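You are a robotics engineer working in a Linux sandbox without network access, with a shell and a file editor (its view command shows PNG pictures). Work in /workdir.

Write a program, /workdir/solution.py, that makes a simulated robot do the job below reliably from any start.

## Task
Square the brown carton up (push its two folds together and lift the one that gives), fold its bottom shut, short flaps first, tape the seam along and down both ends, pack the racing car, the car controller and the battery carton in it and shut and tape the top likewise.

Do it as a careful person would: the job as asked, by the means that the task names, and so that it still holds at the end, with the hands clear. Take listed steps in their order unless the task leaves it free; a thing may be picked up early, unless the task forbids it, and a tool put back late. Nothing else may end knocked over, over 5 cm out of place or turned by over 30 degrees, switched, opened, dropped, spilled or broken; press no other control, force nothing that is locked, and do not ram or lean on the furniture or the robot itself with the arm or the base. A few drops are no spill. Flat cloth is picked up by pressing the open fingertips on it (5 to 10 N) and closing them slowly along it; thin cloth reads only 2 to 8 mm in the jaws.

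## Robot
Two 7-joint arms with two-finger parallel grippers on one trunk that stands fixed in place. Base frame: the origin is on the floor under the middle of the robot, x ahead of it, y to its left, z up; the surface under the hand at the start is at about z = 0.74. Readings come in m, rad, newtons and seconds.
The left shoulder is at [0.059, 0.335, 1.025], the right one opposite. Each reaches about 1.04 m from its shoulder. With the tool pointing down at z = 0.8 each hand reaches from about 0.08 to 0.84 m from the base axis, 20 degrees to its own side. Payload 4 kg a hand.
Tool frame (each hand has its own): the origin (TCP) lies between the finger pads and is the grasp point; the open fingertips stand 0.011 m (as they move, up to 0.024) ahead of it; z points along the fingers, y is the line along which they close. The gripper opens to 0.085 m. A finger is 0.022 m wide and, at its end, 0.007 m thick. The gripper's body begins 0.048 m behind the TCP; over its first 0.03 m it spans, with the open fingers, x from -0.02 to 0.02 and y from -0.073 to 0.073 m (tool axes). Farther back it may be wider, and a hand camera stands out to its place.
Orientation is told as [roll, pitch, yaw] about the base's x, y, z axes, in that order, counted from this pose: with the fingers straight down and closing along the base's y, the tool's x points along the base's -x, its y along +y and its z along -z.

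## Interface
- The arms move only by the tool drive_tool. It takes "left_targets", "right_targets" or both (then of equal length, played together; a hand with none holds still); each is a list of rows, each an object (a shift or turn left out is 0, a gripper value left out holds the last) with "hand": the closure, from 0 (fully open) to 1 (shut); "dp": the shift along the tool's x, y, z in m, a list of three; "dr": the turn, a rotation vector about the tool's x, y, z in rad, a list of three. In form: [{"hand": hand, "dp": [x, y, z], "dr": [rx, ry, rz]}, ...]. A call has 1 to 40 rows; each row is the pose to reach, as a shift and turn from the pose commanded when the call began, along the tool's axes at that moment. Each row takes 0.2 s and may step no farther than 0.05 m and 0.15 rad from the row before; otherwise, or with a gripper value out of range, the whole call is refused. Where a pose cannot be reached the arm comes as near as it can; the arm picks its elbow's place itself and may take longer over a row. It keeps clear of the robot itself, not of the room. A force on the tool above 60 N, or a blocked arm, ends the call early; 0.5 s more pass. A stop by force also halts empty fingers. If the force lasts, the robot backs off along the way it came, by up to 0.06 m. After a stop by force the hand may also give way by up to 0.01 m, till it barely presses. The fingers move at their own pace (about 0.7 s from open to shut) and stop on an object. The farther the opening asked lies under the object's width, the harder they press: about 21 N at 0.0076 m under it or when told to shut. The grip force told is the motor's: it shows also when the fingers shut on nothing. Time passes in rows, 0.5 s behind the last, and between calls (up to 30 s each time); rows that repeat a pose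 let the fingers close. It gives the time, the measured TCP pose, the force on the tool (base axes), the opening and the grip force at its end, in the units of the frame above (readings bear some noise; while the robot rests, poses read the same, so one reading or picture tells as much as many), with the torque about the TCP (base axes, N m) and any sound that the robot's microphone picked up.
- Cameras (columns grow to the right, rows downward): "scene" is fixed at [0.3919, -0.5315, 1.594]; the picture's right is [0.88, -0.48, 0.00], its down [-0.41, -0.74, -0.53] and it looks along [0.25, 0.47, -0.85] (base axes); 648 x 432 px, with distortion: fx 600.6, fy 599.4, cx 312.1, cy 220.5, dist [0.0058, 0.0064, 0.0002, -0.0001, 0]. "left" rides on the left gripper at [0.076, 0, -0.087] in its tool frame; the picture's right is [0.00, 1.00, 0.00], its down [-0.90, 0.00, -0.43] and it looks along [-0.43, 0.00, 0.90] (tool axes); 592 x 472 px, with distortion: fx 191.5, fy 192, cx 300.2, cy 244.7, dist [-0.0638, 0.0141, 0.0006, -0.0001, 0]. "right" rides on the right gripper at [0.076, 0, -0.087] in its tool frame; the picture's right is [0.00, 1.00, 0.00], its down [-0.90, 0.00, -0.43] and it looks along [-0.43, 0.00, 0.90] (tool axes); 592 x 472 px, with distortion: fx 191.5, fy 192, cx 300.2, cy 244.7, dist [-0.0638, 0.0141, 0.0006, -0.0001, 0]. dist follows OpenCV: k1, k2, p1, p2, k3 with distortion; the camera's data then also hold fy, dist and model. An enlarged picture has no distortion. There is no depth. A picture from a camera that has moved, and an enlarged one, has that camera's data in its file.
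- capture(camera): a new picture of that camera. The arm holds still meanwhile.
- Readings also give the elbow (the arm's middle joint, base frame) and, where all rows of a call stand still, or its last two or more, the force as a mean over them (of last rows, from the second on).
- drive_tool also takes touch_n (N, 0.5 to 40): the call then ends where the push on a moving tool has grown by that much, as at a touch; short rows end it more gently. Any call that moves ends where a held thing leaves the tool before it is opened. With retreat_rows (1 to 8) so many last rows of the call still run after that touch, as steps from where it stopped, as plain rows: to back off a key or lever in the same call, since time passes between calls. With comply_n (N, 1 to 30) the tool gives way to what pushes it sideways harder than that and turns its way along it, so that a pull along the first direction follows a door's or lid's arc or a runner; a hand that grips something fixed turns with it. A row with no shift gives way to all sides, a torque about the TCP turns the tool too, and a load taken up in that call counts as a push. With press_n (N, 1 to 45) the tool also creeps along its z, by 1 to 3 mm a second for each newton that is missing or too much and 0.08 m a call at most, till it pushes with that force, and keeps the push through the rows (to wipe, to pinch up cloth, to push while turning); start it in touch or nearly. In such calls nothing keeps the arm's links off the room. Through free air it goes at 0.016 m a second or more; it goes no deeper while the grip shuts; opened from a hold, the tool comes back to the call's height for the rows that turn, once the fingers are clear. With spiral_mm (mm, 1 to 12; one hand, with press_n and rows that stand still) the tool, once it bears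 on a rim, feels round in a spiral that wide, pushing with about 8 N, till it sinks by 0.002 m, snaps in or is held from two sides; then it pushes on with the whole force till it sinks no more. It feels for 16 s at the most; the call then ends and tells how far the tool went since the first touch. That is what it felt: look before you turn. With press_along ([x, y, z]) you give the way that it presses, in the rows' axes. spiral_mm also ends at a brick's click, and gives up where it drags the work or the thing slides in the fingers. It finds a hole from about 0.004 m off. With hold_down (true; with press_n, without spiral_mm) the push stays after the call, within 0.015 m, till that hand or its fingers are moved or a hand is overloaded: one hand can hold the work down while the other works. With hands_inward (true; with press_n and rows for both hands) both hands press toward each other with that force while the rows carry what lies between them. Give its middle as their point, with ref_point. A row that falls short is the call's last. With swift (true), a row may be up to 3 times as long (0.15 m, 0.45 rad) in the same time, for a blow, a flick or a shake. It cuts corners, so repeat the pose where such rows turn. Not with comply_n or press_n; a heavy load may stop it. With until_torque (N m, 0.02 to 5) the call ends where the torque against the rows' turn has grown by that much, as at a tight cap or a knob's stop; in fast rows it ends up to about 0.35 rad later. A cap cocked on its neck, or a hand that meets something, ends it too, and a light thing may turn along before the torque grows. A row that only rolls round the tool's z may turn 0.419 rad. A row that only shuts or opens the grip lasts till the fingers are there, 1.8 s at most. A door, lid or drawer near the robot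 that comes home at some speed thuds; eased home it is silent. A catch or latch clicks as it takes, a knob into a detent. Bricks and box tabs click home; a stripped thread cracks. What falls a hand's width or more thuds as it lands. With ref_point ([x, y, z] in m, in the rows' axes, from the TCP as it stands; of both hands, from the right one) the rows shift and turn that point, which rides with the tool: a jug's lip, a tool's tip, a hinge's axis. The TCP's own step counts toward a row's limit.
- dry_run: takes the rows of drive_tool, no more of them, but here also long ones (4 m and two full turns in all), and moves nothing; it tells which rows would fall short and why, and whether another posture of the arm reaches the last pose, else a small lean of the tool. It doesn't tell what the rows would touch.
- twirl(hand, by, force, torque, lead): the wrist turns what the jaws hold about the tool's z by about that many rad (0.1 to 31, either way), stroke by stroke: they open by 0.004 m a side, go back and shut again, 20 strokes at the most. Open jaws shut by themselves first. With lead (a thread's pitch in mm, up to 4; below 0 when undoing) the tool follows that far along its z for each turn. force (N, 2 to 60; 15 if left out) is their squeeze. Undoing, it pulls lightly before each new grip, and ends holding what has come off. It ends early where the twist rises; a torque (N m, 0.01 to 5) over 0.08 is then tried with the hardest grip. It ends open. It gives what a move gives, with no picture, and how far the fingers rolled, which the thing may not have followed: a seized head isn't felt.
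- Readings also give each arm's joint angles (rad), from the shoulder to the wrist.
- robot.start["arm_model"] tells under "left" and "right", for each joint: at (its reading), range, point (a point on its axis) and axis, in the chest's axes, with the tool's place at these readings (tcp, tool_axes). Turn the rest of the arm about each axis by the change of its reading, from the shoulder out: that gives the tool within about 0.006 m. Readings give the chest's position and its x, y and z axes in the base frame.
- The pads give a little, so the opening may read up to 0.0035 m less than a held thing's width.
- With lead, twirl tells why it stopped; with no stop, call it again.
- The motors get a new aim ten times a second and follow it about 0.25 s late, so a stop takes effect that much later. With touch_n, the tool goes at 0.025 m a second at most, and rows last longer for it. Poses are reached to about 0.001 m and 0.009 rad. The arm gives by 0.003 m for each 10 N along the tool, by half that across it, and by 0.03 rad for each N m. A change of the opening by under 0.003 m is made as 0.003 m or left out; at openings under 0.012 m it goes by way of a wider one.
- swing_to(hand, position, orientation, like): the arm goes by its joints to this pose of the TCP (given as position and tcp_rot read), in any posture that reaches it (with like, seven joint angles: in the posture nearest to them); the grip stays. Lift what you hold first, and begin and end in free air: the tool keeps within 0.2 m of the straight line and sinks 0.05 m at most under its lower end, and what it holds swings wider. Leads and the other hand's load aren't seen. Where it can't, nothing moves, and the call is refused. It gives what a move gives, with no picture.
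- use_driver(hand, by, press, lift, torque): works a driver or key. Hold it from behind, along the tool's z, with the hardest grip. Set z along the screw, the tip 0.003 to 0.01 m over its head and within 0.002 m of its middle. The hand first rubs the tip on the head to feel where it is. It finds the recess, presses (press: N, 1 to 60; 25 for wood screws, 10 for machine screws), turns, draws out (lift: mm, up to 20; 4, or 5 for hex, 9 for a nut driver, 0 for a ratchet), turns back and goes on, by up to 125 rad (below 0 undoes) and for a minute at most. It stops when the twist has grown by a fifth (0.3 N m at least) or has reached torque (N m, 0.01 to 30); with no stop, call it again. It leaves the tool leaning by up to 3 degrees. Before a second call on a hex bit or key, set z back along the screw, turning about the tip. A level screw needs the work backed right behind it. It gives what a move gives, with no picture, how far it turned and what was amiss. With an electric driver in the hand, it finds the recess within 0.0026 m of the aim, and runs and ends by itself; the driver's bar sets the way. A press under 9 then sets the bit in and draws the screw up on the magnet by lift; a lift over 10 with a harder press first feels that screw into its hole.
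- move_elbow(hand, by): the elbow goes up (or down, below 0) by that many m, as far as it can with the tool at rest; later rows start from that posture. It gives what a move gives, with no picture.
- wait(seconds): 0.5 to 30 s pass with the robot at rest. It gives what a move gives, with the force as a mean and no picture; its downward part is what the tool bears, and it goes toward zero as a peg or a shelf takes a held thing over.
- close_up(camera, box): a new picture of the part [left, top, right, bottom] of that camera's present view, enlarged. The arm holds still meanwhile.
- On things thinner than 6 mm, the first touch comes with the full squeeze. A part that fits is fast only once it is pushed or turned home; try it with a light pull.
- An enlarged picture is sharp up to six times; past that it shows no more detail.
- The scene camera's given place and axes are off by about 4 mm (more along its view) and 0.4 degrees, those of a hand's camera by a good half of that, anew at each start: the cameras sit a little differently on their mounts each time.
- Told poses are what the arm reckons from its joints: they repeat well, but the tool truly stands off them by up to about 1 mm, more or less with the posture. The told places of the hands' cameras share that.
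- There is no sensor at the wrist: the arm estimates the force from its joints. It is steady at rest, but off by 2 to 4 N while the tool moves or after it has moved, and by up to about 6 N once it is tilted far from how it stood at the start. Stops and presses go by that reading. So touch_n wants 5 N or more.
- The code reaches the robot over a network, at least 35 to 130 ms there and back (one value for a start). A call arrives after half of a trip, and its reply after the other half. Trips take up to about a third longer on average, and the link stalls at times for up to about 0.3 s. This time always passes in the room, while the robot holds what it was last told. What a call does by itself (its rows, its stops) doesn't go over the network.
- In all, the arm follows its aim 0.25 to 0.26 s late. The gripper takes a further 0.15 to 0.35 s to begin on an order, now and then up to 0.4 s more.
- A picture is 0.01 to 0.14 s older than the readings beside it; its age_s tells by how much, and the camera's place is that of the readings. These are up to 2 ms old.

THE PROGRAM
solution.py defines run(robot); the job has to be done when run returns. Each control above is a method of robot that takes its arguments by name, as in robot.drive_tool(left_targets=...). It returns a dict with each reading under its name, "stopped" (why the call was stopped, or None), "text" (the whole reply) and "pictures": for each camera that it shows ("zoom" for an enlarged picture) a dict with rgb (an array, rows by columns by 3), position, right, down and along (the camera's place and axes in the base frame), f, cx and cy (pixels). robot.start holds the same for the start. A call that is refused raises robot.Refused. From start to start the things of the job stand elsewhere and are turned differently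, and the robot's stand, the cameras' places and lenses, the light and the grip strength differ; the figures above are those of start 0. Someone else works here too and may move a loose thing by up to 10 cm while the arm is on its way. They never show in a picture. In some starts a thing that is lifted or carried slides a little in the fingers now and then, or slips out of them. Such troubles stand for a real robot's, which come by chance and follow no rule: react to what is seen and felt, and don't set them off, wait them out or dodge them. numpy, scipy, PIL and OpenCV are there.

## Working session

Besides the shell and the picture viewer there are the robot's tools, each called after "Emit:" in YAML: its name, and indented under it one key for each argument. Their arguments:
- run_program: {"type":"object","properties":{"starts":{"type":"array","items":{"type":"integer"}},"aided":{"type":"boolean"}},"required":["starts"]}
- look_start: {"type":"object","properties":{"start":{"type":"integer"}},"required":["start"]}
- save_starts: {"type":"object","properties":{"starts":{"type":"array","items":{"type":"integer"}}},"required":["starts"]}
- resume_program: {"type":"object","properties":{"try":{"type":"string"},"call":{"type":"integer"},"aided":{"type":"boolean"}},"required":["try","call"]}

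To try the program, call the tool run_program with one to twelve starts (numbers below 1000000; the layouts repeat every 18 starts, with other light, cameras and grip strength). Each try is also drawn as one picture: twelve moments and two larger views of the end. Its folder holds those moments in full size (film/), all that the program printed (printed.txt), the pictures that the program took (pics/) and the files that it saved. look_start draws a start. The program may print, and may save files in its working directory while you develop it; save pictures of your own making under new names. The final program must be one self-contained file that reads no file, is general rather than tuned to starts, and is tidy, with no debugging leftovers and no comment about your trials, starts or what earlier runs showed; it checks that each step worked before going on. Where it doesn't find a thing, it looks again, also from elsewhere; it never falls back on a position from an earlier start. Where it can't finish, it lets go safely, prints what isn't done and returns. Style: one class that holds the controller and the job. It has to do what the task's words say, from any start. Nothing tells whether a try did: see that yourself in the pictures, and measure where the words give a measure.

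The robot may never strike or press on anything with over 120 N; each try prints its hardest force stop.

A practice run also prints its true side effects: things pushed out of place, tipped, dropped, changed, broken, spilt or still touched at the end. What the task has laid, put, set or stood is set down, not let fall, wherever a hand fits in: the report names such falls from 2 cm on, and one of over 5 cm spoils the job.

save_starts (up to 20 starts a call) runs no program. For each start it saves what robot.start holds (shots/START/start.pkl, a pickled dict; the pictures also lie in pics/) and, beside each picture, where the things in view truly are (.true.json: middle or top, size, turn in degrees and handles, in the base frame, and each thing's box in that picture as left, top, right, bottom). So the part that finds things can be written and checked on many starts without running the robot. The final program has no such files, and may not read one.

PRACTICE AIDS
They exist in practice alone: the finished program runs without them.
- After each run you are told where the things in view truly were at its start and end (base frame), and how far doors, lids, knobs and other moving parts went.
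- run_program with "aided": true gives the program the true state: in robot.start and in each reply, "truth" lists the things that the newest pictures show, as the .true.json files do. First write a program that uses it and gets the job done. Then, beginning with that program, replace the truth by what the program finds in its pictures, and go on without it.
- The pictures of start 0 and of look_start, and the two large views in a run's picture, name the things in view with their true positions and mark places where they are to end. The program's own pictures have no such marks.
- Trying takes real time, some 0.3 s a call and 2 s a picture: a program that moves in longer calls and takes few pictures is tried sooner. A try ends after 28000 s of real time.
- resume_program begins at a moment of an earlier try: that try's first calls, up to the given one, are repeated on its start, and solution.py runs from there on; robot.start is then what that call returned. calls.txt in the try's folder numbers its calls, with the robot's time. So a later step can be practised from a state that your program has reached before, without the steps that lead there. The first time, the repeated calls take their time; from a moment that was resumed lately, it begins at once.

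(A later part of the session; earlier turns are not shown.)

```bash
cd /workdir; cat src/c_sight.py src/g_job.py
```

```text
    # ------------------------------------------------------------------ looking for things

    def survey(self):
        """Look down on the table with both hands, turn them round and look again."""
        for shift in (0, -0.06):
            views = {hand: [] for hand in HANDS}
            for camera in (-X, X):
                self.reach(*[self.view(hand, np.array([0.53 + shift, y, TABLE]), 0.41, camera)
                             for hand, y in zip(HANDS, (0.10, -0.34))], jaws={"left": 0, "right": 0})
                for hand in HANDS:
                    views[hand].append(self.picture(hand))
            if all([self.calibrate(hand, views[hand]) for hand in HANDS]):
                break
        for name in GOODS:
            self.places[name] = self.see_good(views["left"][1], name) or self.see_good(views["left"][0], name)
        self.places["tape gun"] = self.see_gun(views["right"][0]) or self.see_gun(views["right"][1])

    def find(self, name):
        """The place of the gun or of one of the goods: sought where it was, beside that, then all over."""
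        hand, see = ("left", partial(self.see_good, name=name)) if name in GOODS else ("right", self.see_gun)

        def look(spot, distance):
            self.reach(**{hand: self.view(hand, np.array([*spot[:2], TABLE + 0.03]), distance, X)}, jaws={hand: 0})
            return see(self.picture(hand))

        last = self.places.get(name)
        spots = [np.add(last[:2], shift) for shift in ((-0.02, 0), (-0.08, 0.08), (0.06, -0.08))] if last else []
        for count, spot in enumerate(spots + LOOKOUTS[hand]):
            place = look(spot, 0.33 if count < len(spots) else 0.4)
            if place:
                if math.dist(place[:2], spot) > 0.06:
                    place = look((place[0] - 0.02, place[1]), 0.33) or place
                self.places[name] = place
                return place
        raise RuntimeError(f"the {name} is not to be seen")

    def look_for_carton(self, shape, guess, spread=16, held=False):
        """The carton's place if it has a given shape, else None. The left hand may be holding it."""
        height, aimed = SHAPES[shape][0], guess
        for count in range(5):
            middle, s, l = self.frame(aimed, height)
            side = math.copysign(1, l @ heading(60)) * (-1 if count in (2, 4) else 1)
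            eye = middle + (0.05 * held + 0.04 * (count > 2)) * s
            self.reach(right=self.view("right", eye, min(0.41, 1.24 - height), side * l), jaws={"right": 0})
            place, sure = self.see_carton(self.picture("right"), shape, aimed, 90 if count > 1 and not held else spread)
            if sure and (count > 1 or self.near(place, aimed, 0.05, 20)):
                self.places["carton"] = place
                return place
            aimed = place if sure or (shape == "flat" and count < 2) else guess
        return None

    def find_carton(self, shape, **options):
        place = self.look_for_carton(shape, self.places["carton"], **options)
        if place is None:
            raise RuntimeError(f"the carton is not to be seen {shape}")
        return place

    def is_taped(self, seam):
        """Look at both ends of a seam, from a second point where the first shows no tape."""
        top, s, l = seam
        for hand, end in zip(HANDS, (-1, 1)):
            for out, up in ((0.21, 0.15), (0.23, 0.2)):
                poses = {other: self.aside(other) for other in HANDS}
                poses[hand] = self.view(hand, top + end * out * s - 0.02 * l, up, -l)
                self.reach(**poses, jaws={hand: 0})
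                if self.see_tape(self.picture(hand), seam, end):
                    break
            else:
                return False
        return True

    def take(self, hand, name, choose):
        """Close a hand on a thing, after a last look that it still lies where it was found.

        choose(place) gives the hand's pose, the width to be gripped and the pose to end in.
        """
        place, confirmed = self.find(name), False
        for _ in range(5):
            pose, width, end = choose(place)
            above = shifted(pose, (0.2 if name in GOODS else 0.13) * Z)
            self.reach(**{hand: above}, jaws={hand: min(width + 0.03, JAWS)})
            self.go(**{hand: shifted(pose, 0.065 * Z)})
            if self.lies_at(self.picture(hand), name, place) or confirmed:
                break
            self.go(**{hand: above})
            seen = self.find(name)
            place, confirmed = seen, self.near(seen, place, 0.007, 7)
        else:
            raise RuntimeError(f"the {name} does not stay in its place")
        self.lower(**{hand: pose})
        self.grip(hand, 0)
        self.note("took")
        if abs(self.opening(hand) - width) > 0.006:
            raise RuntimeError(f"the fingers have not closed on the {name}")
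        self.loads[hand] = name, width
        return place, pose, end

    # ------------------------------------------------------------------ the job

    def clear_goods(self):
        """Move the goods to the left, the nearest one first and farthest."""
        if not self.places:
            self.survey()
        waiting = {name: self.places[name] or self.find(name) for name in GOODS if name not in self.parked}
        for name in sorted(waiting, key=waiting.get):
            self.park(name, PARKING[len(self.parked)])
            self.parked.append(name)
        self.reach(self.aside("left"))

    def open_carton(self):
        place = self.look_for_carton("flat", self.places.setdefault("carton", (0.53, -0.24, 45)), 90)
        if place is None:
            self.find_carton("lying")
            return
        for _ in range(4):
            if self.near(place, FLAT_PLACE, 0.025, 8, 360):
                break
            self.slide_flat(place)
            self.places["carton"] = FLAT_PLACE
            place = self.find_carton("flat", spread=50)
        else:
            raise RuntimeError("the flat carton does not slide")
        self.square_up(place)
        self.places["carton"] = (*(place[:2] + SHORT / 2 * heading(place[2])[:2]), place[2])
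        self.find_carton("lying")

    def stand_carton(self):
        place = self.look_for_carton("lying", self.places["carton"])
        if place:
            self.stand_up(place)
            self.places["carton"] = (*WORK_PLACE[:2], place[2])
        self.find_carton("standing")

    def fold(self, height, before, after):
        place = self.find_carton(before)
        for _ in range(4):
            if self.near(place, WORK_PLACE, 0.01, 3):
                break
            self.drag_by_flap(place, height)
            self.reach(self.aside("left"))
            self.places["carton"] = WORK_PLACE
            place = self.find_carton(before)
        else:
            raise RuntimeError("the carton does not come to the work place")
        self.fold_flaps(place, height)
        self.find_carton(after, held=True)

    def tape(self, height, shape):
        place = self.places["carton"]
        seam = self.frame(place, height + (DEEP + BOARD) / 2)
        self.hold_flaps(place, height)
        self.take_gun()
        self.tape_far_wall(seam)
        self.tape_top(seam)
        self.tape_near_wall(seam)
        self.return_gun()
        self.reach(self.aside("left"))
        if not self.is_taped(self.frame(self.find_carton(shape), seam[0][2])):
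            raise RuntimeError("the tape does not cover the seam and both ends")

    def turn(self):
        place = self.look_for_carton("bottom up", self.places["carton"])
        if place:
            self.turn_over(place)
            self.places["carton"] = WORK_PLACE
        self.reach(self.aside("left"), self.aside("right"))
        self.find_carton("open")

    def fill(self):
        """Pack the goods one by one till all of them show in the carton."""
        for _ in range(len(GOODS) + 2):
            carton = self.find_carton("open")
            packed = self.see_packed(self.picture("right"), carton)
            if len(packed) == len(GOODS):
                return
            self.pack(next(name for name in GOODS if name not in packed), carton)
        raise RuntimeError("not all the goods show in the carton")

    def let_go(self, hands):
        """Set down what the hands carry and draw them back clear of the work."""
        for hand in hands:
            try:
                if hand == "right" and hand in self.loads:
                    self.lift(hand, max(ON_FLAPS + 0.26 - self.goal[hand][0][2], 0))
                    self.return_gun()
                elif hand in self.loads:
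                    self.move(shifted(self.goal[hand], (TABLE - self.goal[hand][0][2]) * Z), step=0.01, touch_n=8)
            except RuntimeError as trouble:
                print("While letting go:", trouble)
            self.loads.pop(hand, None)
        self.move(jaws={hand: min(self.opening(hand) + 0.02, JAWS) for hand in hands})
        self.move(**{hand: shifted(self.goal[hand], -0.03 * self.goal[hand][1][:, 2]) for hand in hands}, step=0.01)
        self.move(**{hand: shifted(self.goal[hand], max(1.08 - self.goal[hand][0][2], 0) * Z) for hand in hands})
        self.travel(**{hand: self.aside(hand) for hand in hands})

    def attempt(self, step, tries, hands=HANDS):
        """Do a step, letting go with some hands and beginning it anew where it goes wrong."""
        for _ in range(tries):
            try:
                step()
                return True
            except (RuntimeError, self.robot.Refused) as trouble:
                print("Trouble:", trouble)
                self.let_go(hands)
        return False

    def steps(self):
        return [
            ("clear the work place", self.clear_goods, 10),
            ("square the carton up", self.open_carton, 4),
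            ("stand it on end", self.stand_carton, 3),
            ("fold its bottom", partial(self.fold, ON_FLAPS, "standing", "bottom up"), 3),
            ("tape its bottom", partial(self.tape, ON_FLAPS, "bottom up"), 6, ["right"]),
            ("turn it over", self.turn, 3),
            ("pack the goods", self.fill, 10),
            ("fold its top", partial(self.fold, ON_BOTTOM, "open", "shut"), 3),
            ("tape its top", partial(self.tape, ON_BOTTOM, "shut"), 6, ["right"]),
        ]

    def do_job(self):
        steps = self.steps()
        while steps and self.attempt(*steps[0][1:]):
            del steps[0]
        self.let_go(HANDS)
        print("Not done: " + ", ".join(step[0] for step in steps) if steps else "The carton is packed and taped.")
```

```bash
cd /workdir; cat src/d_carton.py src/e_tape.py
```

```text
    # ------------------------------------------------------------------ setting the carton up

    @staticmethod
    def frame(place, height):
        """The middle of a carton at a place (x, y, heading), and its s and l axes."""
        return np.array([place[0], place[1], height]), heading(place[2]), heading(place[2] + 90)

    @staticmethod
    def near(place, other, distance, angle, period=180.0):
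        return math.dist(place[:2], other[:2]) < distance and abs(wrap(place[2] - other[2], period)) < angle

    def slide_flat(self, place):
        """Press two fingertips on the flat carton and slide it toward the place where it is opened."""
        turn = float(np.clip(wrap(FLAT_PLACE[2] - place[2]), -105, 105))
        start, end = np.array([*place[:2], TABLE + 2 * BOARD]), np.array([*FLAT_PLACE[:2], TABLE + 2 * BOARD])

        def touch(hand, share, height):
            side = 1 if hand == "left" else -1
            point = start + min(1, 2 * share) * (end - start) + height * Z
            point = point + side * 0.112 * heading(90 + turn * (np.clip(1.5 * share - 0.5, 0, 1) - 0.5))
            return fingertip(point, tools[hand], -Z)

        tools = {"left": axes(-Z, Y), "right": axes(-Z, X)}
        for hand in HANDS:
            spot = touch(hand, 0, 0)[0] - tip_length(0) * Z
            tools[hand] = self.within_reach(hand, lambda tool: fingertip(spot + 0.05 * Z, tool, -Z),
                                            tools[hand][:, 0], 12 * (hand == "left"))[1]
        self.reach(*[touch(hand, 0, 0.05) for hand in HANDS], jaws={"left": 0, "right": 0})
        self.go(*[touch(hand, 0, -0.004) for hand in HANDS], step=0.012)
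        self.go(*[[touch(hand, share, -0.004) for share in np.linspace(0, 1, 25)] for hand in HANDS], step=0.02)
        self.go(*[touch(hand, 1, 0.03) for hand in HANDS], step=0.012)
        self.go(*[touch(hand, 1, 0.15) for hand in HANDS])

    def square_up(self, place):
        """Push the two folds together, lift the one that gives, and bend the sleeve past square."""
        middle, s, l = self.frame(place, TABLE)
        crease = middle - (LONG - SHORT) / 2 * s + BOARD * Z

        def backstop(angle, squeeze, rise=0.0):
            lean = np.interp(angle, [20, 70], [0, 30])
            height = 0.001 + 0.022 * sin(lean)
            along = (LONG + SHORT) / 2 - squeeze + BOARD * sin(angle) - (height - 0.001) * cos(angle) / sin(angle)
            tool = leaning(s, lean, s)
            return middle + along * s + (height + rise) * Z + tool @ [FINGER[0], 0, -tip_length(0.06)], tool

        def lifter(angle, squeeze, press=-0.005, rise=0.0):
            lean = np.interp(angle, [30, 60, 90, 150], [12, 15, 15, 8])
            tool = leaning(-s, lean, -l)
            fold = crease + SHORT * (sin(angle) * Z - cos(angle) * s)
            edge = fold - BOARD * (sin(angle) * s + cos(angle) * Z)
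            drop = edge[2] - max(fold[2] + BOARD - JAWS * sin(lean) - press, TABLE + 0.003)
            point = edge - drop * Z + (drop * min(sin(lean) / cos(lean), cos(angle) / sin(angle)) + squeeze) * s
            return point + JAWS / 2 * (cos(lean) * s + sin(lean) * Z) - tip_length(JAWS) * tool[:, 2] + rise * Z, tool

        self.reach(backstop(2, -0.014, 0.08), lifter(2, -0.014, 0, 0.08), jaws={"left": 0.06, "right": JAWS})
        self.go(backstop(2, -0.014, 0.025), lifter(2, -0.014, 0, 0.025))
        self.lower(backstop(2, -0.014), lifter(2, -0.014, 0), 0.01)
        self.go(backstop(2, 0.027), lifter(2, 0.027), step=0.008)
        self.squeeze(s, 20)
        angles = np.arange(4.5, 92, 2.5)
        squeezes = np.interp(angles, [7, 20, 40, 70, 90], [0.027, 0.008, 0.003, 0.001, 0])
        self.go(list(map(backstop, angles, squeezes)), list(map(lifter, angles, squeezes)))
        self.go(right=lifter(90, 0, 0.004))
        self.go(left=[shifted(self.goal["left"], 0.04 * s + 0.02 * Z), shifted(self.goal["left"], 0.12 * s + 0.2 * Z)],
                jaws={"left": JAWS})
        self.go(right=[lifter(angle, 0, 0.003) for angle in np.arange(92.5, 133, 2.5)])
        self.wait(9)    # the creases take their set
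        self.go(right=shifted(self.goal["right"], 0.096 * Z - 0.024 * s), step=0.005)
        self.go(right=shifted(self.goal["right"], 0.06 * Z - 0.1 * s))

    def stand_up(self, place):
        """Squeeze the lying sleeve between its short walls and stand it on its top flaps."""
        middle, s, l = self.frame(place, TABLE + (SHORT + BOARD) / 2)
        there = np.array([WORK_PLACE[0], WORK_PLACE[1], ON_FLAPS]) - middle

        def hands(gap, shift, angle=0):
            poses = []
            for side in (1, -1):
                tool = axes(-side * cos(18) * s - sin(18) * l, -l)
                point, _ = fingertip(0.028 * Z + side * (LONG / 2 + BOARD + gap) * s, tool, -side * s, 0.06)
                poses.append((middle + shift + spin(s, angle) @ point, spin(s, angle) @ tool))
            return poses

        self.reach(*hands(0.06, 0.16 * Z), jaws={"left": 0.06, "right": 0.06})
        self.lower(*hands(0.035, 0 * Z))
        self.go(*hands(-0.012, 0 * Z), step=0.007)
        self.squeeze(s, 9)
        self.go(*hands(-0.012, 0.09 * Z), step=0.02)
        ways = [hands(-0.012, 0.09 * Z + share * (there - 0.048 * Z), 90 * share) for share in np.linspace(0, 1, 19)]
        self.go(*map(list, zip(*ways)))
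        self.go(*hands(-0.012, there + 0.001 * Z, 90), step=0.008)
        self.go(*hands(0.03, there, 90), step=0.007)
        self.go(*hands(0.09, there + 0.17 * Z, 90))

    def drag_by_flap(self, place, height):
        """Pinch the upright long flap on the left and take the open carton to the work place."""
        turn = wrap(WORK_PLACE[2] - place[2] + 20, 180) - 20
        start = np.array([place[0], place[1], WORK_PLACE[2] - turn])

        def pinch(share, rise=0.0):
            middle, s, l = self.frame(start + share * (WORK_PLACE - start), height)
            return middle + (SHORT + BOARD) / 2 * l + (DEEP / 2 + FLAP - 0.012 + rise) * Z, axes(-Z, s)

        self.reach(pinch(0, 0.06), self.aside("right"), jaws={"left": 0.05})
        self.lower(pinch(0))
        self.grip("left", 0)
        self.note("pinch")
        self.go([pinch(share) for share in np.linspace(0, 1, 2 + int(abs(turn) / 4))], step=0.015)
        self.grip("left", 0.04)
        self.lift("left", 0.06)

    def turn_over(self, place):
        """Squeeze the carton between its long walls and turn its taped bottom down."""
        def hands(gap, height, angle, at):
            middle, s, l = self.frame(at, height)
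            poses = []
            for side in (1, -1):
                camera = spin(l, -angle) @ -Z
                slant = 24 * cos(angle)
                tool = axes(-side * cos(slant) * l + sin(slant) * camera, camera)
                point = middle + side * (SHORT / 2 + BOARD / 2 + gap) * l
                rolled = FINGER[0] * (abs(sin(slant)) * side * l + (cos(slant) - 1) * np.sign(slant) * camera)
                poses.append((point + rolled - tip_length(0.06) * tool[:, 2], tool))
            return poses

        place, high = np.array(place), TABLE + 0.205
        self.reach(*hands(0.08, ON_FLAPS + 0.12, 0, place), jaws={"left": 0.06, "right": 0.06})
        self.lower(*hands(0.03, ON_FLAPS, 0, place))
        self.go(*hands(-0.012, ON_FLAPS, 0, place), step=0.007)
        self.squeeze(heading(place[2] + 90), 9)
        self.go(*hands(-0.012, high, 0, place), step=0.02)
        ways = [hands(-0.012, high, 180 * share, place + share * (WORK_PLACE - place)) for share in np.linspace(0, 1, 31)]
        self.go(*map(list, zip(*ways)))
        self.go(*hands(-0.012, ON_BOTTOM + 0.02, 180, WORK_PLACE), step=0.025)
        self.go(*hands(-0.012, ON_BOTTOM - 0.001, 180, WORK_PLACE), step=0.006)
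        self.go(*hands(0.03, ON_BOTTOM, 180, WORK_PLACE), step=0.007)
        self.go(*hands(0.10, ON_BOTTOM + 0.2, 180, WORK_PLACE))

    # ------------------------------------------------------------------ folding

    @staticmethod
    def on_flap(hinge, inward, radius, angle, tool, clear=0.0, opening=0.0):
        """The pose of a fingertip on the outside of a flap that is folded in by an angle.

        Open fingers straddle the flap, and the outer one pushes it.
        """
        push = cos(angle) * inward - sin(angle) * Z
        point = hinge + radius * (sin(angle) * inward + cos(angle) * Z) - (BOARD / 2 + clear) * push
        return fingertip(point, tool, push, opening, -np.sign(inward @ tool[:, 1]) if opening else 0)

    def hold_flaps(self, place, height):
        """Press the long flaps down with the left hand, a finger on each."""
        middle, s, _ = self.frame(place, height + (DEEP + BOARD) / 2)
        pose = fingertip(middle - 0.06 * s - 0.013 * Z, leaning(-s, 20, -s), -Z, 0.05)
        if np.linalg.norm(self.goal["left"][0] - pose[0]) > 0.035:
            self.lift("left", max(pose[0][2] + 0.1 - self.goal["left"][0][2], 0))
            self.reach(shifted(pose, 0.1 * Z), jaws={"left": 0.07})
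            self.go(shifted(pose, 0.02 * Z), step=0.01)
        self.go(pose, step=0.004)

    def fold_flaps(self, place, height):
        """Fold the short flaps, then the long ones. The left hand ends holding them down.

        The open left hand holds both short flaps level till the first long flap lies on them.
        A fingertip that slides toward the crease presses the carton down instead of away.
        """
        middle, s, l = self.frame(place, height)
        short_level, long_level = middle + (DEEP / 2 - BOARD) * Z, middle + DEEP / 2 * Z

        def far(angle, clear=0.0):
            tool = leaning(l, 11, -l)
            return self.on_flap(short_level + LONG / 2 * s + 0.017 * l, -s, 0.071, angle, tool, clear, JAWS)

        def near(angle, clear=0.0):
            angle = np.interp(angle, [-4, 25, 55, 75], [-4, 25, 73, 93])
            radius = np.interp(angle, [30, 90], [0.069, 0.052])
            tool = leaning(-s, 20, heading(place[2] - 130))
            return self.on_flap(short_level - LONG / 2 * s + 0.005 * l, s, radius, angle, tool, clear)

        def right(angle, clear=0.0):
            radius = np.interp(angle, [0, 30, 45, 60, 90], [0.078, 0.066, 0.055, 0.047, 0.043])
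            return self.on_flap(long_level - (SHORT / 2 - 0.004) * l + 0.05 * s, l, radius, angle, leaning(-l, 45, -l), clear)

        def left(angle, clear=0.0):
            radius = np.interp(angle, [0, 60], [0.076, 0.0565])
            return self.on_flap(long_level + SHORT / 2 * l - 0.06 * s, -l, radius, angle, leaning(-s, 20, -s), clear, 0.05)

        angles = np.linspace(-4, 90, 21)
        self.reach(shifted(far(0, 0.025), 0.04 * Z), shifted(near(0, 0.025), 0.06 * Z), jaws={"left": JAWS, "right": 0})
        self.lower(far(0, 0.02), near(0, 0.02))
        self.go([far(angle) for angle in angles], [near(angle) for angle in angles])
        self.go(far(90, -0.003))
        self.go(right=[shifted(self.goal["right"], 0.04 * Z - 0.015 * s), shifted(self.goal["right"], 0.13 * Z - 0.03 * s)])
        self.go(right=[shifted(right(0, 0.05), 0.05 * Z - 0.08 * s), right(0, 0.03)])
        self.go(right=[right(angle) for angle in angles[:17]])
        self.note("r71")
        self.lift("left", 0.13)
        self.go(right=[right(angle) for angle in angles[17:]] + [right(90, -0.009)], step=0.006)
        self.note("r90")
        self.reach(shifted(left(0, 0.028), 0.04 * Z), jaws={"left": 0.05})
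        self.go(left(0, 0.025), step=0.025)
        self.go([left(angle) for angle in angles])
        self.hold_flaps(place, height)
        self.note("held")
        self.go(right=[shifted(self.goal["right"], 0.02 * Z), shifted(self.goal["right"], 0.1 * Z - 0.08 * l)])

    # ------------------------------------------------------------------ taping

    def holding_gun(self, point, gun_axes, part):
        """The right hand's pose that puts a part of the gun at a point."""
        origin, turn = gun_in_hand(self.gun_slip)
        tool = gun_axes @ turn.T
        return point - tool @ (origin + turn @ part), tool

    def gun_roll(self, place):
        """Poses that slide the gun from a place to its stand and tip it up on the way.

        Its head rests on the table meanwhile, since the pads can't hold it out level.
        """
        heel = np.array([place[0], place[1], TABLE - GUN_HEEL[2]]) + spin(Z, place[2]) @ GUN_HEEL
        stand = np.array([GUN_STAND[0], GUN_STAND[1], TABLE])
        poses = []
        for share in np.linspace(0, 1, 21):
            turn = spin(Z, place[2] + share * wrap(GUN_STAND[2] - place[2]))
            tipped = spin(X, np.interp(share, [0, 0.3, 1], [0, 8, 60]))
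            poses.append(self.holding_gun(heel + share * (stand - heel), turn @ tipped, GUN_HEEL))
        return poses

    def take_gun(self):
        self.gun_slip = np.zeros(3)
        place, _, _ = self.take("right", "tape gun", lambda place: (self.gun_roll(place)[0], HANDLE_WIDTH, None))
        self.gun_home = self.gun_home or place
        self.gun_seat = self.see_gun_in_hand(self.picture("right"))
        if self.gun_seat is None:
            del self.loads["right"]
            raise RuntimeError("the tape gun does not show in the hand")
        self.go(right=[shifted(pose, 0.0005 * Z) for pose in self.gun_roll(place)])
        self.lift("right", 0.05, step=0.02)

    def gun_sits_well(self):
        """Learn how the gun sits between the pads now, and tell whether it can be used so."""
        seat = self.see_gun_in_hand(self.picture("right"))
        if seat is not None:
            self.gun_slip = seat - self.gun_seat
        return seat is not None and np.all(np.abs(self.gun_slip) < (0.014, 0.008, 12))

    def check_gun(self):
        if not self.gun_sits_well():
            raise RuntimeError("the tape gun has slid too far in the fingers")

    def return_gun(self):
        """Lay the gun back where it was first taken from."""
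        self.reach(right=shifted(self.gun_roll(self.gun_home)[-1], 0.05 * Z))
        self.gun_sits_well()
        path = self.gun_roll(self.gun_home)[::-1]
        self.go(right=path[0], step=0.012)
        self.go(right=path)
        del self.loads["right"]
        self.places["tape gun"] = self.gun_home
        self.grip("right", 0.055)
        self.lift("right", 0.15)

    def gun_at(self, seam, along, rise, angle, across=0.0):
        """The pose with the roller's axis at a point of a seam and the handle at an angle above level."""
        top, s, l = seam
        head, back = cos(angle) * s - sin(angle) * Z, sin(angle) * s + cos(angle) * Z
        gun_axes = np.column_stack([head, back, np.cross(head, back)])
        return self.holding_gun(top + along * s + rise * Z + across * l, gun_axes, GUN_ROLLER)

    def tape_far_wall(self, seam):
        """Tack the tape low on the far wall and roll it up and over the edge."""
        gun, wall = partial(self.gun_at, seam), END + ROLLER_RADIUS
        self.reach(right=gun(wall - 0.02, 0.03, 60, -0.15))
        self.check_gun()
        self.go(right=[gun(wall + 0.012, 0.02, 70), gun(wall + 0.012, -0.048, 80), gun(wall + 0.008, -0.048, 90)])
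        self.check_gun()
        self.go(right=gun(wall - 0.011, -0.048, 90), step=0.006)
        self.note("pressed")
        self.go(right=gun(wall - 0.013, -0.002, 90), step=0.005)
        self.note("wall")
        self.go(right=[gun(END + (ROLLER_RADIUS - press) * cos(angle), (ROLLER_RADIUS - press) * sin(angle), 90)
                       for angle, press in ((0, 0.011), (20, 0.007), (40, 0.003), (60, 0.002), (90, 0.003))])
        self.note("corner")

    def tape_top(self, seam):
        """Roll the tape along the seam. The left hand changes to behind the gun on the way."""
        gun, (top, s, l) = partial(self.gun_at, seam), seam
        self.go(right=gun(0.04, ROLLER_RADIUS - 0.003, 82), step=0.008)
        self.note("top")
        self.leave_flaps(l)
        self.go(right=[gun(0.04 - 0.125 * k, ROLLER_RADIUS - 0.003 - 0.004 * k, 82 - 40 * k) for k in np.linspace(0, 1, 16)])
        self.note("top2")
        behind = fingertip(top + 0.06 * s + 0.02 * l, axes(-Z, -s), -Z, 0.05)
        self.go(left=[shifted(behind, 0.05 * Z + 0.15 * l), shifted(behind, 0.03 * Z)], jaws={"left": 0.05})
        self.go(left=shifted(behind, -0.010 * Z), step=0.01)
        self.go(right=[gun(-0.085 - (END - 0.085) * k, ROLLER_RADIUS - 0.006, 42 - 8 * k) for k in np.linspace(0, 1, 7)])
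        self.note("edge")
        self.gun_sits_well()

    def leave_flaps(self, l):
        self.go([shifted(self.goal["left"], 0.04 * Z), shifted(self.goal["left"], 0.07 * Z + 0.19 * l)], jaws={"left": 0.06})

    def tape_near_wall(self, seam):
        """Roll the tape down the near wall and tip the blade onto it there.

        The roller goes round the edge at a distance, or it would wedge itself on top.
        """
        gun, wall = partial(self.gun_at, seam), -END - ROLLER_RADIUS
        self.go(right=[gun(wall + 0.004, 0.011, 33), gun(wall - 0.004, 0.006, 32), gun(wall - 0.004, -0.006, 32)], step=0.005)
        self.note("round")
        self.go(right=gun(wall + 0.006, -0.006, 32), step=0.004)
        self.note("in")
        self.go(right=gun(wall + 0.008, -0.041, 32), step=0.005)
        self.note("down")
        self.sounds = []
        self.go(right=gun(wall + 0.003, -0.041, 46))
        for angle in (50, 53, 56, 59):
            self.go(right=gun(wall + 0.003, -0.041, angle))
            self.note("cut%d" % angle)
            if "snap" in "".join(self.sounds):
                break
        self.go(right=gun(wall - 0.025, -0.04, angle), step=0.01)
        self.leave_flaps(seam[2])
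        self.go(right=[gun(wall - 0.02, 0.03, 60), gun(-0.05, 0.04, 50, -0.16)])
        self.note("off")
```

```bash
cd /workdir; cat src/f_goods.py src/dev.py; cat src/c_look.py
```

```text
    # ------------------------------------------------------------------ the goods

    @staticmethod
    def grasp(place, crosswise, flip, lean, offset=0.0):
        """A pose round one of the goods, and the width between the pads.

        The wrist leans to the camera's side, and the fingers take it offset from its middle to the other.
        """
        length, width, height = place[3]
        width = length if crosswise else width
        along = heading(place[2] + 90 * crosswise + flip)
        rise = 0.22 * height + FINGER[0] * abs(sin(lean)) + tip_length(width) * cos(lean)
        point = np.array([place[0], place[1], TABLE + rise]) + (0.008 * sin(lean) - offset) * along
        return (point, leaning(along, lean, along)), width

    @staticmethod
    def carried(pose, place, to, rise=0.0):
        """The pose of a hand that has taken a thing from one place on the table to another."""
        turn = spin(Z, to[2] - place[2])
        return np.array([to[0], to[1], rise]) + turn @ (pose[0] - [place[0], place[1], 0]), turn @ pose[1]

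    def set_down(self, pose):
        """Lower what the left hand carries till it rests, and let it go."""
        self.move(pose, step=0.006, touch_n=8)
        self.note("set")
        if "left" not in self.loads:
            raise RuntimeError("a thing slipped out of the fingers on its way down")
        self.grip("left", self.loads.pop("left")[1] + 0.01)

    def park(self, name, spot):
        """Put one of the goods out of the carton's way, where it can be taken from straight above."""
        def choose(place):
            for lean, crosswise, flip in product((0, 10, -10, 18, -18, -26, -34, -42), (0, 1), (0, 180)):
                pose, width = self.grasp(place, crosswise, flip, lean)
                above = shifted(pose, 0.2 * Z)
                if width > 0.07 or self.wrist_distance("left", above) > REACH + 0.02:
                    continue
                cost, _, joints = self.route("left", above)
                for end in (self.carried(pose, place, (*spot, to)) for to in (0, 180) if cost < 0.3):
                    if self.route("left", end, pose, joints)[0] < 0.3:
                        return pose, width, end
            raise RuntimeError(f"the {name} is out of reach")

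        place, pose, end = self.take("left", name, choose)
        corner = np.array([spot[0], min(place[1], spot[1])])
        way = np.vstack([np.linspace(place[:2], corner, 20), np.linspace(corner, spot, 20)])
        others = [self.places[other][:2] for other in GOODS if other != name and self.places[other]]
        crowded = any(np.linalg.norm(way[:-2] - other, axis=1).min() < 0.125 for other in others if other[1] < spot[1])
        rise = (0.068 if crowded else 0.03) * Z
        self.lift("left", rise[2], step=0.02)
        self.reach(shifted(end, rise + (corner[1] - spot[1]) * Y))
        self.go(shifted(end, rise))
        self.set_down(end)
        self.lift("left", 0.2)
        self.places[name] = (*spot, 0)

    def pack(self, name, carton):
        """Set one of the goods down in its place in the open carton, crosswise to the seam."""
        self.reach(right=self.aside("right"))
        middle, s, l = self.frame(carton, 0)
        slot, small = GOODS[name]["slot"], GOODS[name]["size"][0] < 0.07
        spot = middle + slot[0] * s + slot[1] * l

        def choose(place):
            options = []
            for flip in (0, 180):
                pose, width = self.grasp(place, small, flip, 10 * small, 0 if small else 0.022 - slot[1])
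                end = self.carried(pose, place, (*spot[:2], carton[2] - 90 - flip), 2 * BOARD)
                options.append((self.route("left", shifted(pose, 0.2 * Z))[0], flip, (pose, width, end)))
            return min(options)[2]

        _, pose, end = self.take("left", name, choose)
        above = shifted(end, (DEEP + FLAP + 0.012) * Z)
        self.lift("left", 0.07)
        self.reach((np.r_[middle[:2] + 0.24 * l[:2] - 0.06 * s[:2], pose[0][2] + 0.07], end[1]))
        self.lift("left", above[0][2] - self.goal["left"][0][2])
        self.go(above)
        self.go(shifted(end, 0.06 * Z), step=0.025)
        self.set_down(end)
        self.go(above, step=0.03)
        self.reach(self.aside("left"))


import pickle,traceback,time
np.set_printoptions(precision=1, suppress=True, linewidth=170)
def _err(p,t,per=180): return 'None' if p is None else '?' if t is None else str(np.array([(p[0]-t[0])*1e3,(p[1]-t[1])*1e3,wrap(p[2]-t[2],per)]))
def _fmt(p): return 'None' if p is None else '%.3f %.3f %.0f'%tuple(p[:3])
class Dev(Packer):
    log=[]; moves=[]; heard_log=[]; T={}; all={}; out=open('dev.txt','w'); misfit=score=scale=0; support=slit=taped=''
    def say(s,*a): print('t%.0f'%s.state['t'],*a,file=s.out,flush=True)
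    def picture(s,cam):
        r=s.robot.capture(camera=cam); t=r.get('truth') or []; s.T={x['name']:x for x in (t['things'] if isinstance(t,dict) else t)}
        s.all=dict(s.all,**s.T); pic=r['pictures'][cam]
        s.log.append(dict(cam=cam,pic=dict(pic,rgb=cv2.imencode('.png',pic['rgb'])[1]),truth=s.T,t=s.state['t'],tag='',pose={h:s.pose(h) for h in HANDS},w={h:s.opening(h) for h in HANDS},mount=s.mounts.get(cam),tint=s.table_tints.get(cam),places=dict(s.places),slip=s.gun_slip))
        return s.developed(cam,pic) if cam in HANDS else pic
    def note(s,tag):
        s.say('  ',tag,'L',s.force('left'),'R',s.force('right'),'w %.1f %.1f'%(s.opening('left')*1e3,s.opening('right')*1e3),' '.join(x[7:] for x in s.heard_log)); s.heard_log.clear()
    def drive(s,rows,jaws,options):
        stop=Packer.drive(s,rows,jaws,options); s.heard_log+=[l for l in s.state['text'].split('\n') if l.startswith('heard')]
        where=[(f.name,f.lineno) for f in traceback.extract_stack() if f.name in vars(Packer) and f.name not in ('drive','move','go','reach','travel','lift','grip','lower')][-1:]
        s.moves.append(dict(t=s.state['t'],rows=rows,q={h:s.joints(h) for h in HANDS},F={h:s.force(h) for h in HANDS},pose={h:s.pose(h) for h in HANDS},w={h:s.opening(h) for h in HANDS},stop=stop,text=s.state['text'],where=where))
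        if stop: s.say('  STOP',where,stop[:150 if 'held' not in stop else 45])
        return stop
    def xy(s,n): t=s.T.get(n); return t and (t['centre'][0],t['centre'][1],t['yaw'])
    def tag(s,x): s.log[-1]['tag']=x; return '#%d'%(len(s.log)-1)
    def see_good(s,picture,name):
        p=Packer.see_good(s,picture,name); s.say('see',s.tag(name),name,_fmt(p),'err',_err(p,s.xy(name)),'mis %.1f'%(s.misfit*1e3),'' if p is None or p[3]==GOODS[name]['size'] else p[3]); return p
    def see_gun(s,picture):
        p=Packer.see_gun(s,picture); s.say('see',s.tag('gun'),'gun',_fmt(p),'err',_err(p,s.xy('red tape gun')),'mis %.1f'%(s.misfit*1e3)); return p
    def lies_at(s,picture,name,place):
        r=Packer.lies_at(s,picture,name,place); s.say('hover',s.tag('hover '+name),name,r,'err',_err(place,s.xy(name if name in GOODS else 'red tape gun'))); return r
    def see_gun_in_hand(s,picture):
        r=Packer.see_gun_in_hand(s,picture); g=s.T.get('red tape gun'); p,R=s.pose('right'); tr=''
        if g and r is not None:
            c=R.T@(np.array(g['centre'])-p); o,G=gun_in_hand(r-(r if s.gun_seat is None else s.gun_seat)); u=unit(R.T@(np.array(g['centre'])-g['handles'][0]))
            tr='err %s true beta %.1f'%((o-c)*1e3,math.degrees(math.atan2(u[2],u[0]))-16)
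        s.say('inhand',s.tag('inhand'),None if r is None else r*[1e3,1e3,1],'mis %.1f'%s.misfit,tr); return r
    def see_tape(s,picture,seam,end):
        r=Packer.see_tape(s,picture,seam,end); s.log[-1]['seam']=seam,end; s.say('tape',s.tag('tape'),end,r,np.round(s.taped*100)); return r
    def see_packed(s,picture,place):
        r=Packer.see_packed(s,picture,place); s.tag('packed'); return r
    def true_carton(s,shape):
        t=s.T.get('brown carton back wall'); A=np.array; s.th=s.cz=0
        if t is None: return None
        if shape=='flat':
            ax=t['axis']; d=unit([ax[1],-ax[0],0]); c=A(t['pivot'])+0.205*d; return (c[0],c[1],bearing(d))
        a=unit(t['axis']); P=A(t['pivot']); v=A(t['centre'])-P
        d=Rotation.from_rotvec(a*0.00175/0.12).as_matrix()@unit(v-a*(v@a)); th=180-t['now']
        u=-cos(th)*d+sin(th)*np.cross(d,a); C=P+0.12*d-0.085*u; s.th=th; s.cz=C[2]
        return (C[0],C[1],bearing(d))
    def see_carton(s,picture,shape,guess,spread):
        s.slit=''; p,sure=Packer.see_carton(s,picture,shape,guess,spread); s.log[-1]['guess']=guess,spread
        s.say('see',s.tag(shape),shape,_fmt(p),sure,'err',_err(p,s.true_carton(shape),360 if shape=='flat' else 180),'sc %.2f'%s.score,s.support,'%.1f'%s.scale,np.round(s.slit,2).tolist() if shape=='flat' else 'wall %.0f z %.3f'%(s.th,s.cz),
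              ' '.join('%s%s=%.0f'%(n.split()[2][0],n.split()[3][0],t['now']) for n,t in sorted(s.T.items()) if 'flap' in n and abs(t['now'])>1.5 and abs(t['now']-90)>1.5))
        return p,sure
    def attempt(s,step,tries,hands=HANDS):
        def wrapped():
            s.say('STEP',getattr(step,'func',step).__name__)
            try: step()
            except (RuntimeError,s.robot.Refused) as e:
                s.say('TROUBLE',e,[(f.name,f.lineno) for f in traceback.extract_tb(e.__traceback__)][1:-1]); print('t%.0f'%s.state['t'],end=' '); s.picture('scene'); s.tag('trouble'); raise
        return Packer.attempt(s,wrapped,min(tries,s.tries),hands)
    tries=10
    def steps(s): return Packer.steps(s)[FIRST:LAST]
def run(robot):
    s=Dev(robot)
    try:
        for k,v in SET.items(): setattr(s,k,v)
        s.do_job(); print('t%.0f'%s.state['t'])
    finally:
        pickle.dump(s.log,open('log.pkl','wb')); pickle.dump(s.moves,open('moves.pkl','wb'))

    # ------------------------------------------------------------------ pictures

    def picture(self, hand):
        return self.developed(hand, self.robot.capture(camera=hand)["pictures"][hand])

    def developed(self, hand, raw):
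        """A hand's picture with the part that is clear of the fingers, and with its tints.

        The tints are the logarithms of red over green, of green over blue and of the brightness,
        less those of the table.
        """
        picture = self.mounted(raw, self.mounts[hand])
        logs = np.log(cv2.GaussianBlur(raw["rgb"].astype(np.float32), (0, 0), 0.7) + 6)
        picture["tints"] = np.dstack([logs[..., 0] - logs[..., 1], logs[..., 1] - logs[..., 2], logs.mean(axis=2)])
        rows, columns = np.indices(logs.shape[:2])
        aside, down = np.abs(columns - raw["cx"]) / raw["f"], (rows - raw["cy"]) / raw["f"]
        gap = 4 * self.opening(hand)
        picture["clear"] = down < np.where(aside < gap - 0.03, 0.5, 0.085 + 0.3 * gap + 0.65 * (aside - gap - 0.12).clip(0))
        if hand not in self.table_tints:
            tints, seen = self.plan(picture, (0.55, -0.05, 0), TABLE, (0.25, 0.6), 0.01)
            tints = tints[seen & (tints[..., 1] > 0.15)]
            redness = tints[:, 0] - tints[:, 1]
            self.table_tints[hand] = np.median(tints[redness <= np.percentile(redness, 60)], axis=0)
        picture["tints"] -= self.table_tints[hand]
        return picture

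    @staticmethod
    def mounted(picture, mount):
        """A picture with its camera's place put right by a shift and a turn in the camera's axes."""
        turn = np.column_stack([picture["right"], picture["down"], picture["along"]])
        return dict(picture, eye=picture["position"] + turn @ mount[:3],
                    turn=turn @ Rotation.from_rotvec(mount[3:]).as_matrix())

    def calibrate(self, hand, pictures):
        """Learn how a camera sits on its mount from two pictures from one point, half a turn apart."""
        eye, half, step = pictures[0]["eye"], (0.24, 0.44), 0.002
        plans = [self.plan(picture, (*eye[:2], 0), TABLE, half, step) for picture in pictures]
        details = [tints[..., 2] - cv2.GaussianBlur(tints[..., 2], (0, 0), 5) for tints, _ in plans]
        first, second = ((128 + 127 * np.tanh(4 * detail)).astype(np.uint8) for detail in details)
        both = cv2.erode((plans[0][1] & plans[1][1]).astype(np.uint8), np.ones((25, 25)))
        spots = cv2.goodFeaturesToTrack(first, 200, 0.01, 10, mask=both, blockSize=7)
        if spots is None:
            return False
        moved, tracked, _ = cv2.calcOpticalFlowPyrLK(first, second, spots, None, maxLevel=2)
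        corner = np.array([eye[0] - half[0], eye[1] - half[1], TABLE])
        pixels = [self.project(picture, corner + step * cells[tracked == 1] @ [Y, X])
                  for picture, cells in zip(pictures, (spots, moved))]

        def misfit(mount):
            one, other = (self.mounted(picture, mount) for picture in pictures)
            offsets = self.project(other, self.cast(one, pixels[0], TABLE)) - pixels[1]
            return np.r_[2 * offsets.ravel(), mount / usual]

        usual = np.repeat([0.0025, 0.005], 3)
        result = least_squares(misfit, np.zeros(6), x_scale=usual, loss="soft_l1", bounds=(-4 * usual, 4 * usual))
        result = least_squares(misfit, result.x, x_scale=usual, loss="cauchy", bounds=(-4 * usual, 4 * usual))
        agreeing = np.sum(np.linalg.norm(result.fun[:-6].reshape(-1, 2), axis=1) < 1.5)
        self.note("mount %s %s %d of %d" % (hand, result.x * 1e3, agreeing, len(pixels[0])))
        if agreeing >= 20:
            self.mounts[hand] = result.x
        return agreeing >= 20

    @staticmethod
    def project(picture, points):
        local = (points - picture["eye"]) @ picture["turn"]
        flat = local[..., :2] / np.maximum(local[..., 2:], 0.001)
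        radius = (flat ** 2).sum(axis=-1, keepdims=True)
        bent = flat * (1 + picture["dist"][0] * radius + picture["dist"][1] * radius ** 2)
        return bent * [picture["f"], picture["fy"]] + [picture["cx"], picture["cy"]]

    @staticmethod
    def cast(picture, pixels, height):
        """The points at a height that pixels show."""
        lens = np.array([[picture["f"], 0, picture["cx"]], [0, picture["fy"], picture["cy"]], [0, 0, 1]])
        flat = cv2.undistortPoints(pixels.reshape(-1, 1, 2).astype(float), lens, np.array(picture["dist"]))[:, 0]
        rays = np.column_stack([flat, np.ones(len(flat))]) @ picture["turn"].T
        return picture["eye"] + rays * (picture["eye"][2] - height) / np.maximum(-rays[:, 2:], 0.01)

    def sample(self, picture, points):
        """The tints on a grid of points, and whether they are in view."""
        pixels = self.project(picture, points).clip(-9, 9999).astype(np.float32)
        return (cv2.remap(picture["tints"], pixels, None, cv2.INTER_LINEAR, borderMode=cv2.BORDER_REPLICATE),
                cv2.remap(picture["clear"].astype(np.uint8), pixels, None, cv2.INTER_NEAREST) > 0)

    def plan(self, picture, place, height, half, step):
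        """Samples of a level plane round a place, with rows along its s and columns along its l."""
        middle, s, l = self.frame(place, height)
        along, across = (step * np.arange(-round(size / step), round(size / step) + 1) for size in half)
        return self.sample(picture, middle + along[:, None, None] * s + across[:, None] * l)

    # ------------------------------------------------------------------ finding things by their outline

    def blobs(self, picture, name, height, least, most):
        """Convex outlines, as pixels and as points at a height, of a thing's colour with an area within limits.

        The glossy battery carton is also tried together with the glare next to it.
        """
        masks, outlines = [self.coloured(picture["tints"], name)], []
        if name == "battery carton":
            grey = cv2.cvtColor(picture["rgb"], cv2.COLOR_RGB2GRAY)
            masks.append(masks[0] | (grey > 1.35 * cv2.medianBlur(grey, 75)))
        for mask in masks:
            mask = cv2.morphologyEx((mask & picture["clear"]).astype(np.uint8), cv2.MORPH_CLOSE, np.ones((3, 3)))
            outlines += cv2.findContours(mask, cv2.RETR_EXTERNAL, cv2.CHAIN_APPROX_NONE)[0]
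        for hull in (cv2.convexHull(outline)[:, 0] for outline in outlines if len(outline) > 20):
            outline = np.vstack([np.linspace(corner, after, round(math.dist(corner, after)), endpoint=False)
                                 for corner, after in zip(hull, np.roll(hull, -1, axis=0))])
            points = self.cast(picture, outline, height)[:, :2].astype(np.float32)
            middle = points.mean(axis=0)
            if least < cv2.contourArea(points) < most and 0.15 < middle[0] < 1.0 and abs(middle[1]) < 0.8:
                yield outline, points

    def overhang(self, picture, outline, body):
        """How far, in pixels, the points of an outline lie outside the silhouette of a convex body."""
        points = self.project(picture, body)
        hull = points[cv2.convexHull(points.astype(np.float32), returnPoints=False).ravel()]
        sides = np.roll(hull, -1, axis=0) - hull
        normals = sides[:, ::-1] * [1, -1] / np.linalg.norm(sides, axis=1)[:, None]
        return (outline @ normals.T - (hull * normals).sum(axis=1)).max(axis=1)

    def fit(self, picture, parts, place):
        """The place on the table where bodies best fill their outlines, and the mean misfit."""
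        def misfit(values):
            origin, turn = np.array([values[0], values[1], TABLE]), spin(Z, values[2])
            return np.concatenate([self.overhang(picture, outline, origin + body @ turn.T) for outline, body in parts])

        result = least_squares(misfit, place, x_scale=[0.001, 0.001, 1], loss="soft_l1", max_nfev=30)
        distance = np.linalg.norm(picture["eye"] - [*result.x[:2], TABLE])
        return tuple(result.x), np.abs(result.fun).mean() * distance / picture["f"]

    @staticmethod
    def coloured(tints, name):
        """Where a picture's tints are those of a thing."""
        red, yellow, bright = np.moveaxis(tints, -1, 0)
        if name == "racing car":
            return (red < -0.35) & (bright > -1.7)
        if name == "car controller":
            return (red + yellow < -0.28) & (red > -0.3) & (bright > -0.5)
        if name == "battery carton":
            return ((yellow > 0.25) | ((red - yellow > 0.35) & (red > 0.1))) & (bright > -1.0)
        return (red - yellow > 0.55) & (red > 0.35)

    def see_good(self, picture, name):
        """The place of one of the goods with its length, width and height as it lies, or None."""
        red, yellow, _ = np.moveaxis(picture["tints"], 2, 0)
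        length, width, height = GOODS[name]["size"]
        boxy, found = name == "battery carton", []
        ways = [((length, width, height), 0), ((length, height, width), 0.0008)] + [((height, width, length), 0.0008)] * boxy
        for outline, points in self.blobs(picture, name, TABLE + height / 2, 0.6 * length * width, 5 * length * width):
            inside = cv2.fillPoly(np.zeros(red.shape, np.uint8), [outline.astype(np.int32)], 1)
            round_it = (cv2.dilate(inside, np.ones((9, 9))) > cv2.dilate(inside, np.ones((5, 5)))) & picture["clear"]
            on_table = np.sum(np.abs(yellow[round_it]) < 0.22) > 0.55 * round_it.sum()
            striped = np.mean(red[inside > 0] > 0.2) > 0.04 and np.mean(yellow[inside > 0] > 0.25) > 0.12
            if on_table and (striped or not boxy):
                middle, sides, angle = cv2.minAreaRect(points)
                for (size, doubt), turn in product(ways, (0, 90) if boxy else [90 * (sides[1] > sides[0])]):
                    place, misfit = self.fit(picture, [(outline, good_body(size, boxy))], (*middle, angle + turn))
                    found.append((misfit + doubt, (*place, size)))
        misfit, place = min(found, default=(1, None))
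        self.misfit = misfit
        return place if misfit < 0.003 else None

    def see_gun(self, picture):
        """The place of the tape gun, lying on its side plate, or None."""
        found = []
        for (hub, hub_points), (handle, handle_points) in permutations(self.blobs(picture, "gun", TABLE + 0.05, 0.001, 0.008), 2):
            line = hub_points.mean(axis=0) - handle_points.mean(axis=0)
            if 0.07 < np.linalg.norm(line) < 0.17:
                angle = bearing(line) - 12
                guess = hub_points.mean(axis=0) - (spin(Z, angle) @ GUN_HUB)[:2]
                parts = [(hub, HUB_BODY + GUN_HEIGHT * Z), (handle, HANDLE_BODY + GUN_HEIGHT * Z)]
                found.append(self.fit(picture, parts, (*guess, angle))[::-1])
        misfit, place = min(found, default=(1, None))
        self.misfit = misfit
        return place if misfit < 0.0045 else None

    def lies_at(self, picture, name, place):
        """Whether what shows of the gun's hub or of one of the goods lies within its outline at a place."""
        body = good_body(place[3], True) if name in GOODS else HUB_BODY + GUN_HEIGHT * Z
        body = [place[0], place[1], TABLE] + body @ spin(Z, place[2]).T
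        scale = np.linalg.norm(picture["eye"] - body.mean(axis=0)) / picture["f"]
        misses = [np.percentile(self.overhang(picture, outline, body), 95) * scale
                  for outline, _ in self.blobs(picture, name, body[:, 2].mean(), 0.0012, 0.03)]
        self.note("hover %s" % np.round(np.array(misses) * 1e3, 1))
        return min(misses, default=1) < 0.006

    def see_gun_in_hand(self, picture):
        """How far the handle has slid lengthwise and crosswise between the pads and has turned, or None."""
        mask = cv2.morphologyEx(self.coloured(picture["tints"], "gun").astype(np.uint8), cv2.MORPH_OPEN, np.ones((5, 5)))
        outlines = cv2.findContours(mask, cv2.RETR_EXTERNAL, cv2.CHAIN_APPROX_NONE)[0]
        hub = max(outlines, key=cv2.contourArea, default=None)
        if hub is None or cv2.contourArea(hub) < 4000:
            return None
        hull, (position, tool) = cv2.convexHull(hub), self.pose("right")
        outline = np.array([pixel for pixel in hub[:, 0].tolist()
                            if cv2.pointPolygonTest(hull, pixel, True) < 1.2 and pixel[1] > 1], float)

        def misfit(slip):
            origin, turn = gun_in_hand(slip)
            return self.overhang(picture, outline, position + (origin + slip[3] * Y + HUB_BODY @ turn.T) @ tool.T)

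        result = least_squares(misfit, np.zeros(4), x_scale=[0.001, 0.001, 1, 0.001], loss="soft_l1", max_nfev=60)
        self.misfit = np.median(np.abs(result.fun))
        return result.x[:3] if np.median(np.abs(result.fun)) < 2 else None

    def see_tape(self, picture, seam, end):
        """Whether tape covers one half of a seam and runs on down the wall at that end."""
        top, s, l = seam
        run = np.r_[np.arange(-END, -0.006, 0.002), np.arange(0.012, 0.04, 0.001)][:, None, None]
        across = np.array([-0.046, -0.038, -0.014, -0.007, 0.007, 0.014, 0.038, 0.046])[:, None]
        tints, _ = self.sample(picture, top + end * (END + run.clip(None, 0)) * s - run.clip(0) * Z + across * l)
        tape = np.median(tints[:, 2:6], axis=1)
        darker, glossy = (tape - np.median(tints[:, [0, 1, 6, 7]], axis=1)) @ (X + Y), tape[:, 2] - tints[:, [1, 6], 2].max(axis=1)
        self.taped = np.array([np.median(part) for part in np.array_split(darker, 9)])
        return all(np.median(part) > 0.15 for part in np.array_split(np.maximum(darker, glossy), 9))

    def see_packed(self, picture, place):
        """The names of the goods that show on the floor of the open carton."""
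        tints, _ = self.plan(picture, place, TABLE + 0.035, (LONG / 2 - 0.008, SHORT / 2 - 0.008), 0.002)
        tints = tints - np.median(tints, axis=(0, 1))
        shares = {name: self.coloured(tints, name).sum() * 0.002 ** 2 / np.prod(GOODS[name]["size"][:2]) for name in GOODS}
        self.note("packed %s" % np.round(list(shares.values()), 2))
        return [name for name in GOODS if shares[name] > 0.25]

    # ------------------------------------------------------------------ finding the carton by its top edges

    def edges(self, picture, place, height, half, step):
        """The strength of edges across s and across l on a level plane, and where it is in view."""
        tints, seen = self.plan(picture, place, height, half, step)
        tints = np.dstack([7 * tints[..., 0] - 3 * tints[..., 1], tints[..., 2]])
        seen = cv2.erode(seen.astype(np.uint8), np.ones((5, 5))) > 0
        sharp, long = max(0.6, 0.0012 / step), 0.008 / step
        slopes = [np.gradient(cv2.GaussianBlur(tints, (0, 0), sigmaX=x, sigmaY=y), axis=axis)
                  for axis, (x, y) in enumerate([(long, sharp), (sharp, long)])]
        return [np.linalg.norm(slope, axis=2) * seen * 0.003 / step for slope in slopes], seen

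    def search_top(self, picture, guess, height, size, spread):
        """The place near a guess where the four edges of a level rectangle show best."""
        step, span, best = 0.003, 70 if spread > 45 else 45, (0, guess)
        a, b = (round(side / 2 / step) for side in size)
        for angle in guess[2] + np.arange(-spread, spread + 1, 2):
            place = (*guess[:2], angle)
            strengths, seen = self.edges(picture, place, height, ((a + span) * step, (b + span) * step), step)
            ends, sides = (cv2.blur(np.where(seen, cv2.dilate(np.minimum(strength / 0.14, 1), np.ones((2, 2))), 0.4), box)
                           for strength, box in zip(strengths, [(2 * b, 1), (1, 2 * a)]))
            n = 2 * span + 1
            scores = np.array([ends[:n, b:b + n], ends[-n:, b:b + n], sides[a:a + n, :n], sides[a:a + n, -n:]])
            score = scores.mean(axis=0) + 0.5 * scores.min(axis=0)
            i, j = np.unravel_index(score.argmax(), score.shape)
            middle, s, l = self.frame(place, 0)
            best = max(best, (score[i, j], (*(middle + step * ((i - span) * s + (j - span) * l))[:2], angle)))
        self.score = best[0]
        return best[1]

    def refine_top(self, picture, place, height, size):
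        """A rectangle's place fitted to its edges, and whether they bear it out."""
        step, half = 0.001, np.round(np.array(size) * 500).astype(int)
        for window in (9, 6):
            strengths, _ = self.edges(picture, place, height, (half + 15) * step, step)
            rows, offsets, sides = [], [], []
            for axis, sign in product((0, 1), (-1, 1)):
                strength = np.moveaxis(strengths[axis], axis, 0)
                line = half[axis] + 15 + sign * half[axis]
                for at in np.linspace(-0.85, 0.85, 12) * half[1 - axis]:
                    profile = strength[line - window:line + window + 1, half[1 - axis] + 15 + round(at)]
                    if profile.max() > 0.09:
                        weights = np.maximum(profile - 0.5 * profile.max(), 0)
                        offsets.append(weights @ np.arange(-window, window + 1) / weights.sum())
                        rows.append([1 - axis, axis, math.radians(at) * (2 * axis - 1), sign * half[axis] / 100])
                        sides.append(2 * axis + (sign > 0))
            if len(rows) < 12:
                return place, False
            rows = np.array(rows)
            fit = least_squares(lambda x: np.r_[rows @ x - offsets, 0.3 * x[3]], np.zeros(4), loss="cauchy")
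            middle, s, l = self.frame(place, 0)
            place = (*(middle + step * (fit.x[0] * s + fit.x[1] * l))[:2], place[2] + fit.x[2])
        support = np.sort(np.bincount(sides, np.abs(fit.fun[:-1]) < 3.5, 4))
        self.support, self.scale = support, fit.x[3]
        return place, support[1] >= 6 and support.sum() >= 30 and abs(fit.x[3]) < 4

    def see_carton(self, picture, shape, guess, spread):
        """The carton's likeliest place in a shape, and whether it is sure.

        The heading of the flat one leads from its long wall to its short one; the slits show which is which.
        """
        height, size = SHAPES[shape]
        place, sure = self.refine_top(picture, self.search_top(picture, guess, height, size, spread), height, size)
        if shape != "flat":
            return place, sure
        bright = self.plan(picture, place, height, (0.05, 0.125), 0.001)[0][..., 2]
        profile = np.hstack([bright[:, :60], bright[:, -60:]]).mean(axis=1)
        behind, ahead = (np.median(part) - part.min() for part in (profile[:31], profile[-31:]))
        self.slit = behind, ahead
        return (*place[:2], wrap(place[2] + 180 * (behind > ahead))), sure and abs(ahead - behind) > 0.08
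```

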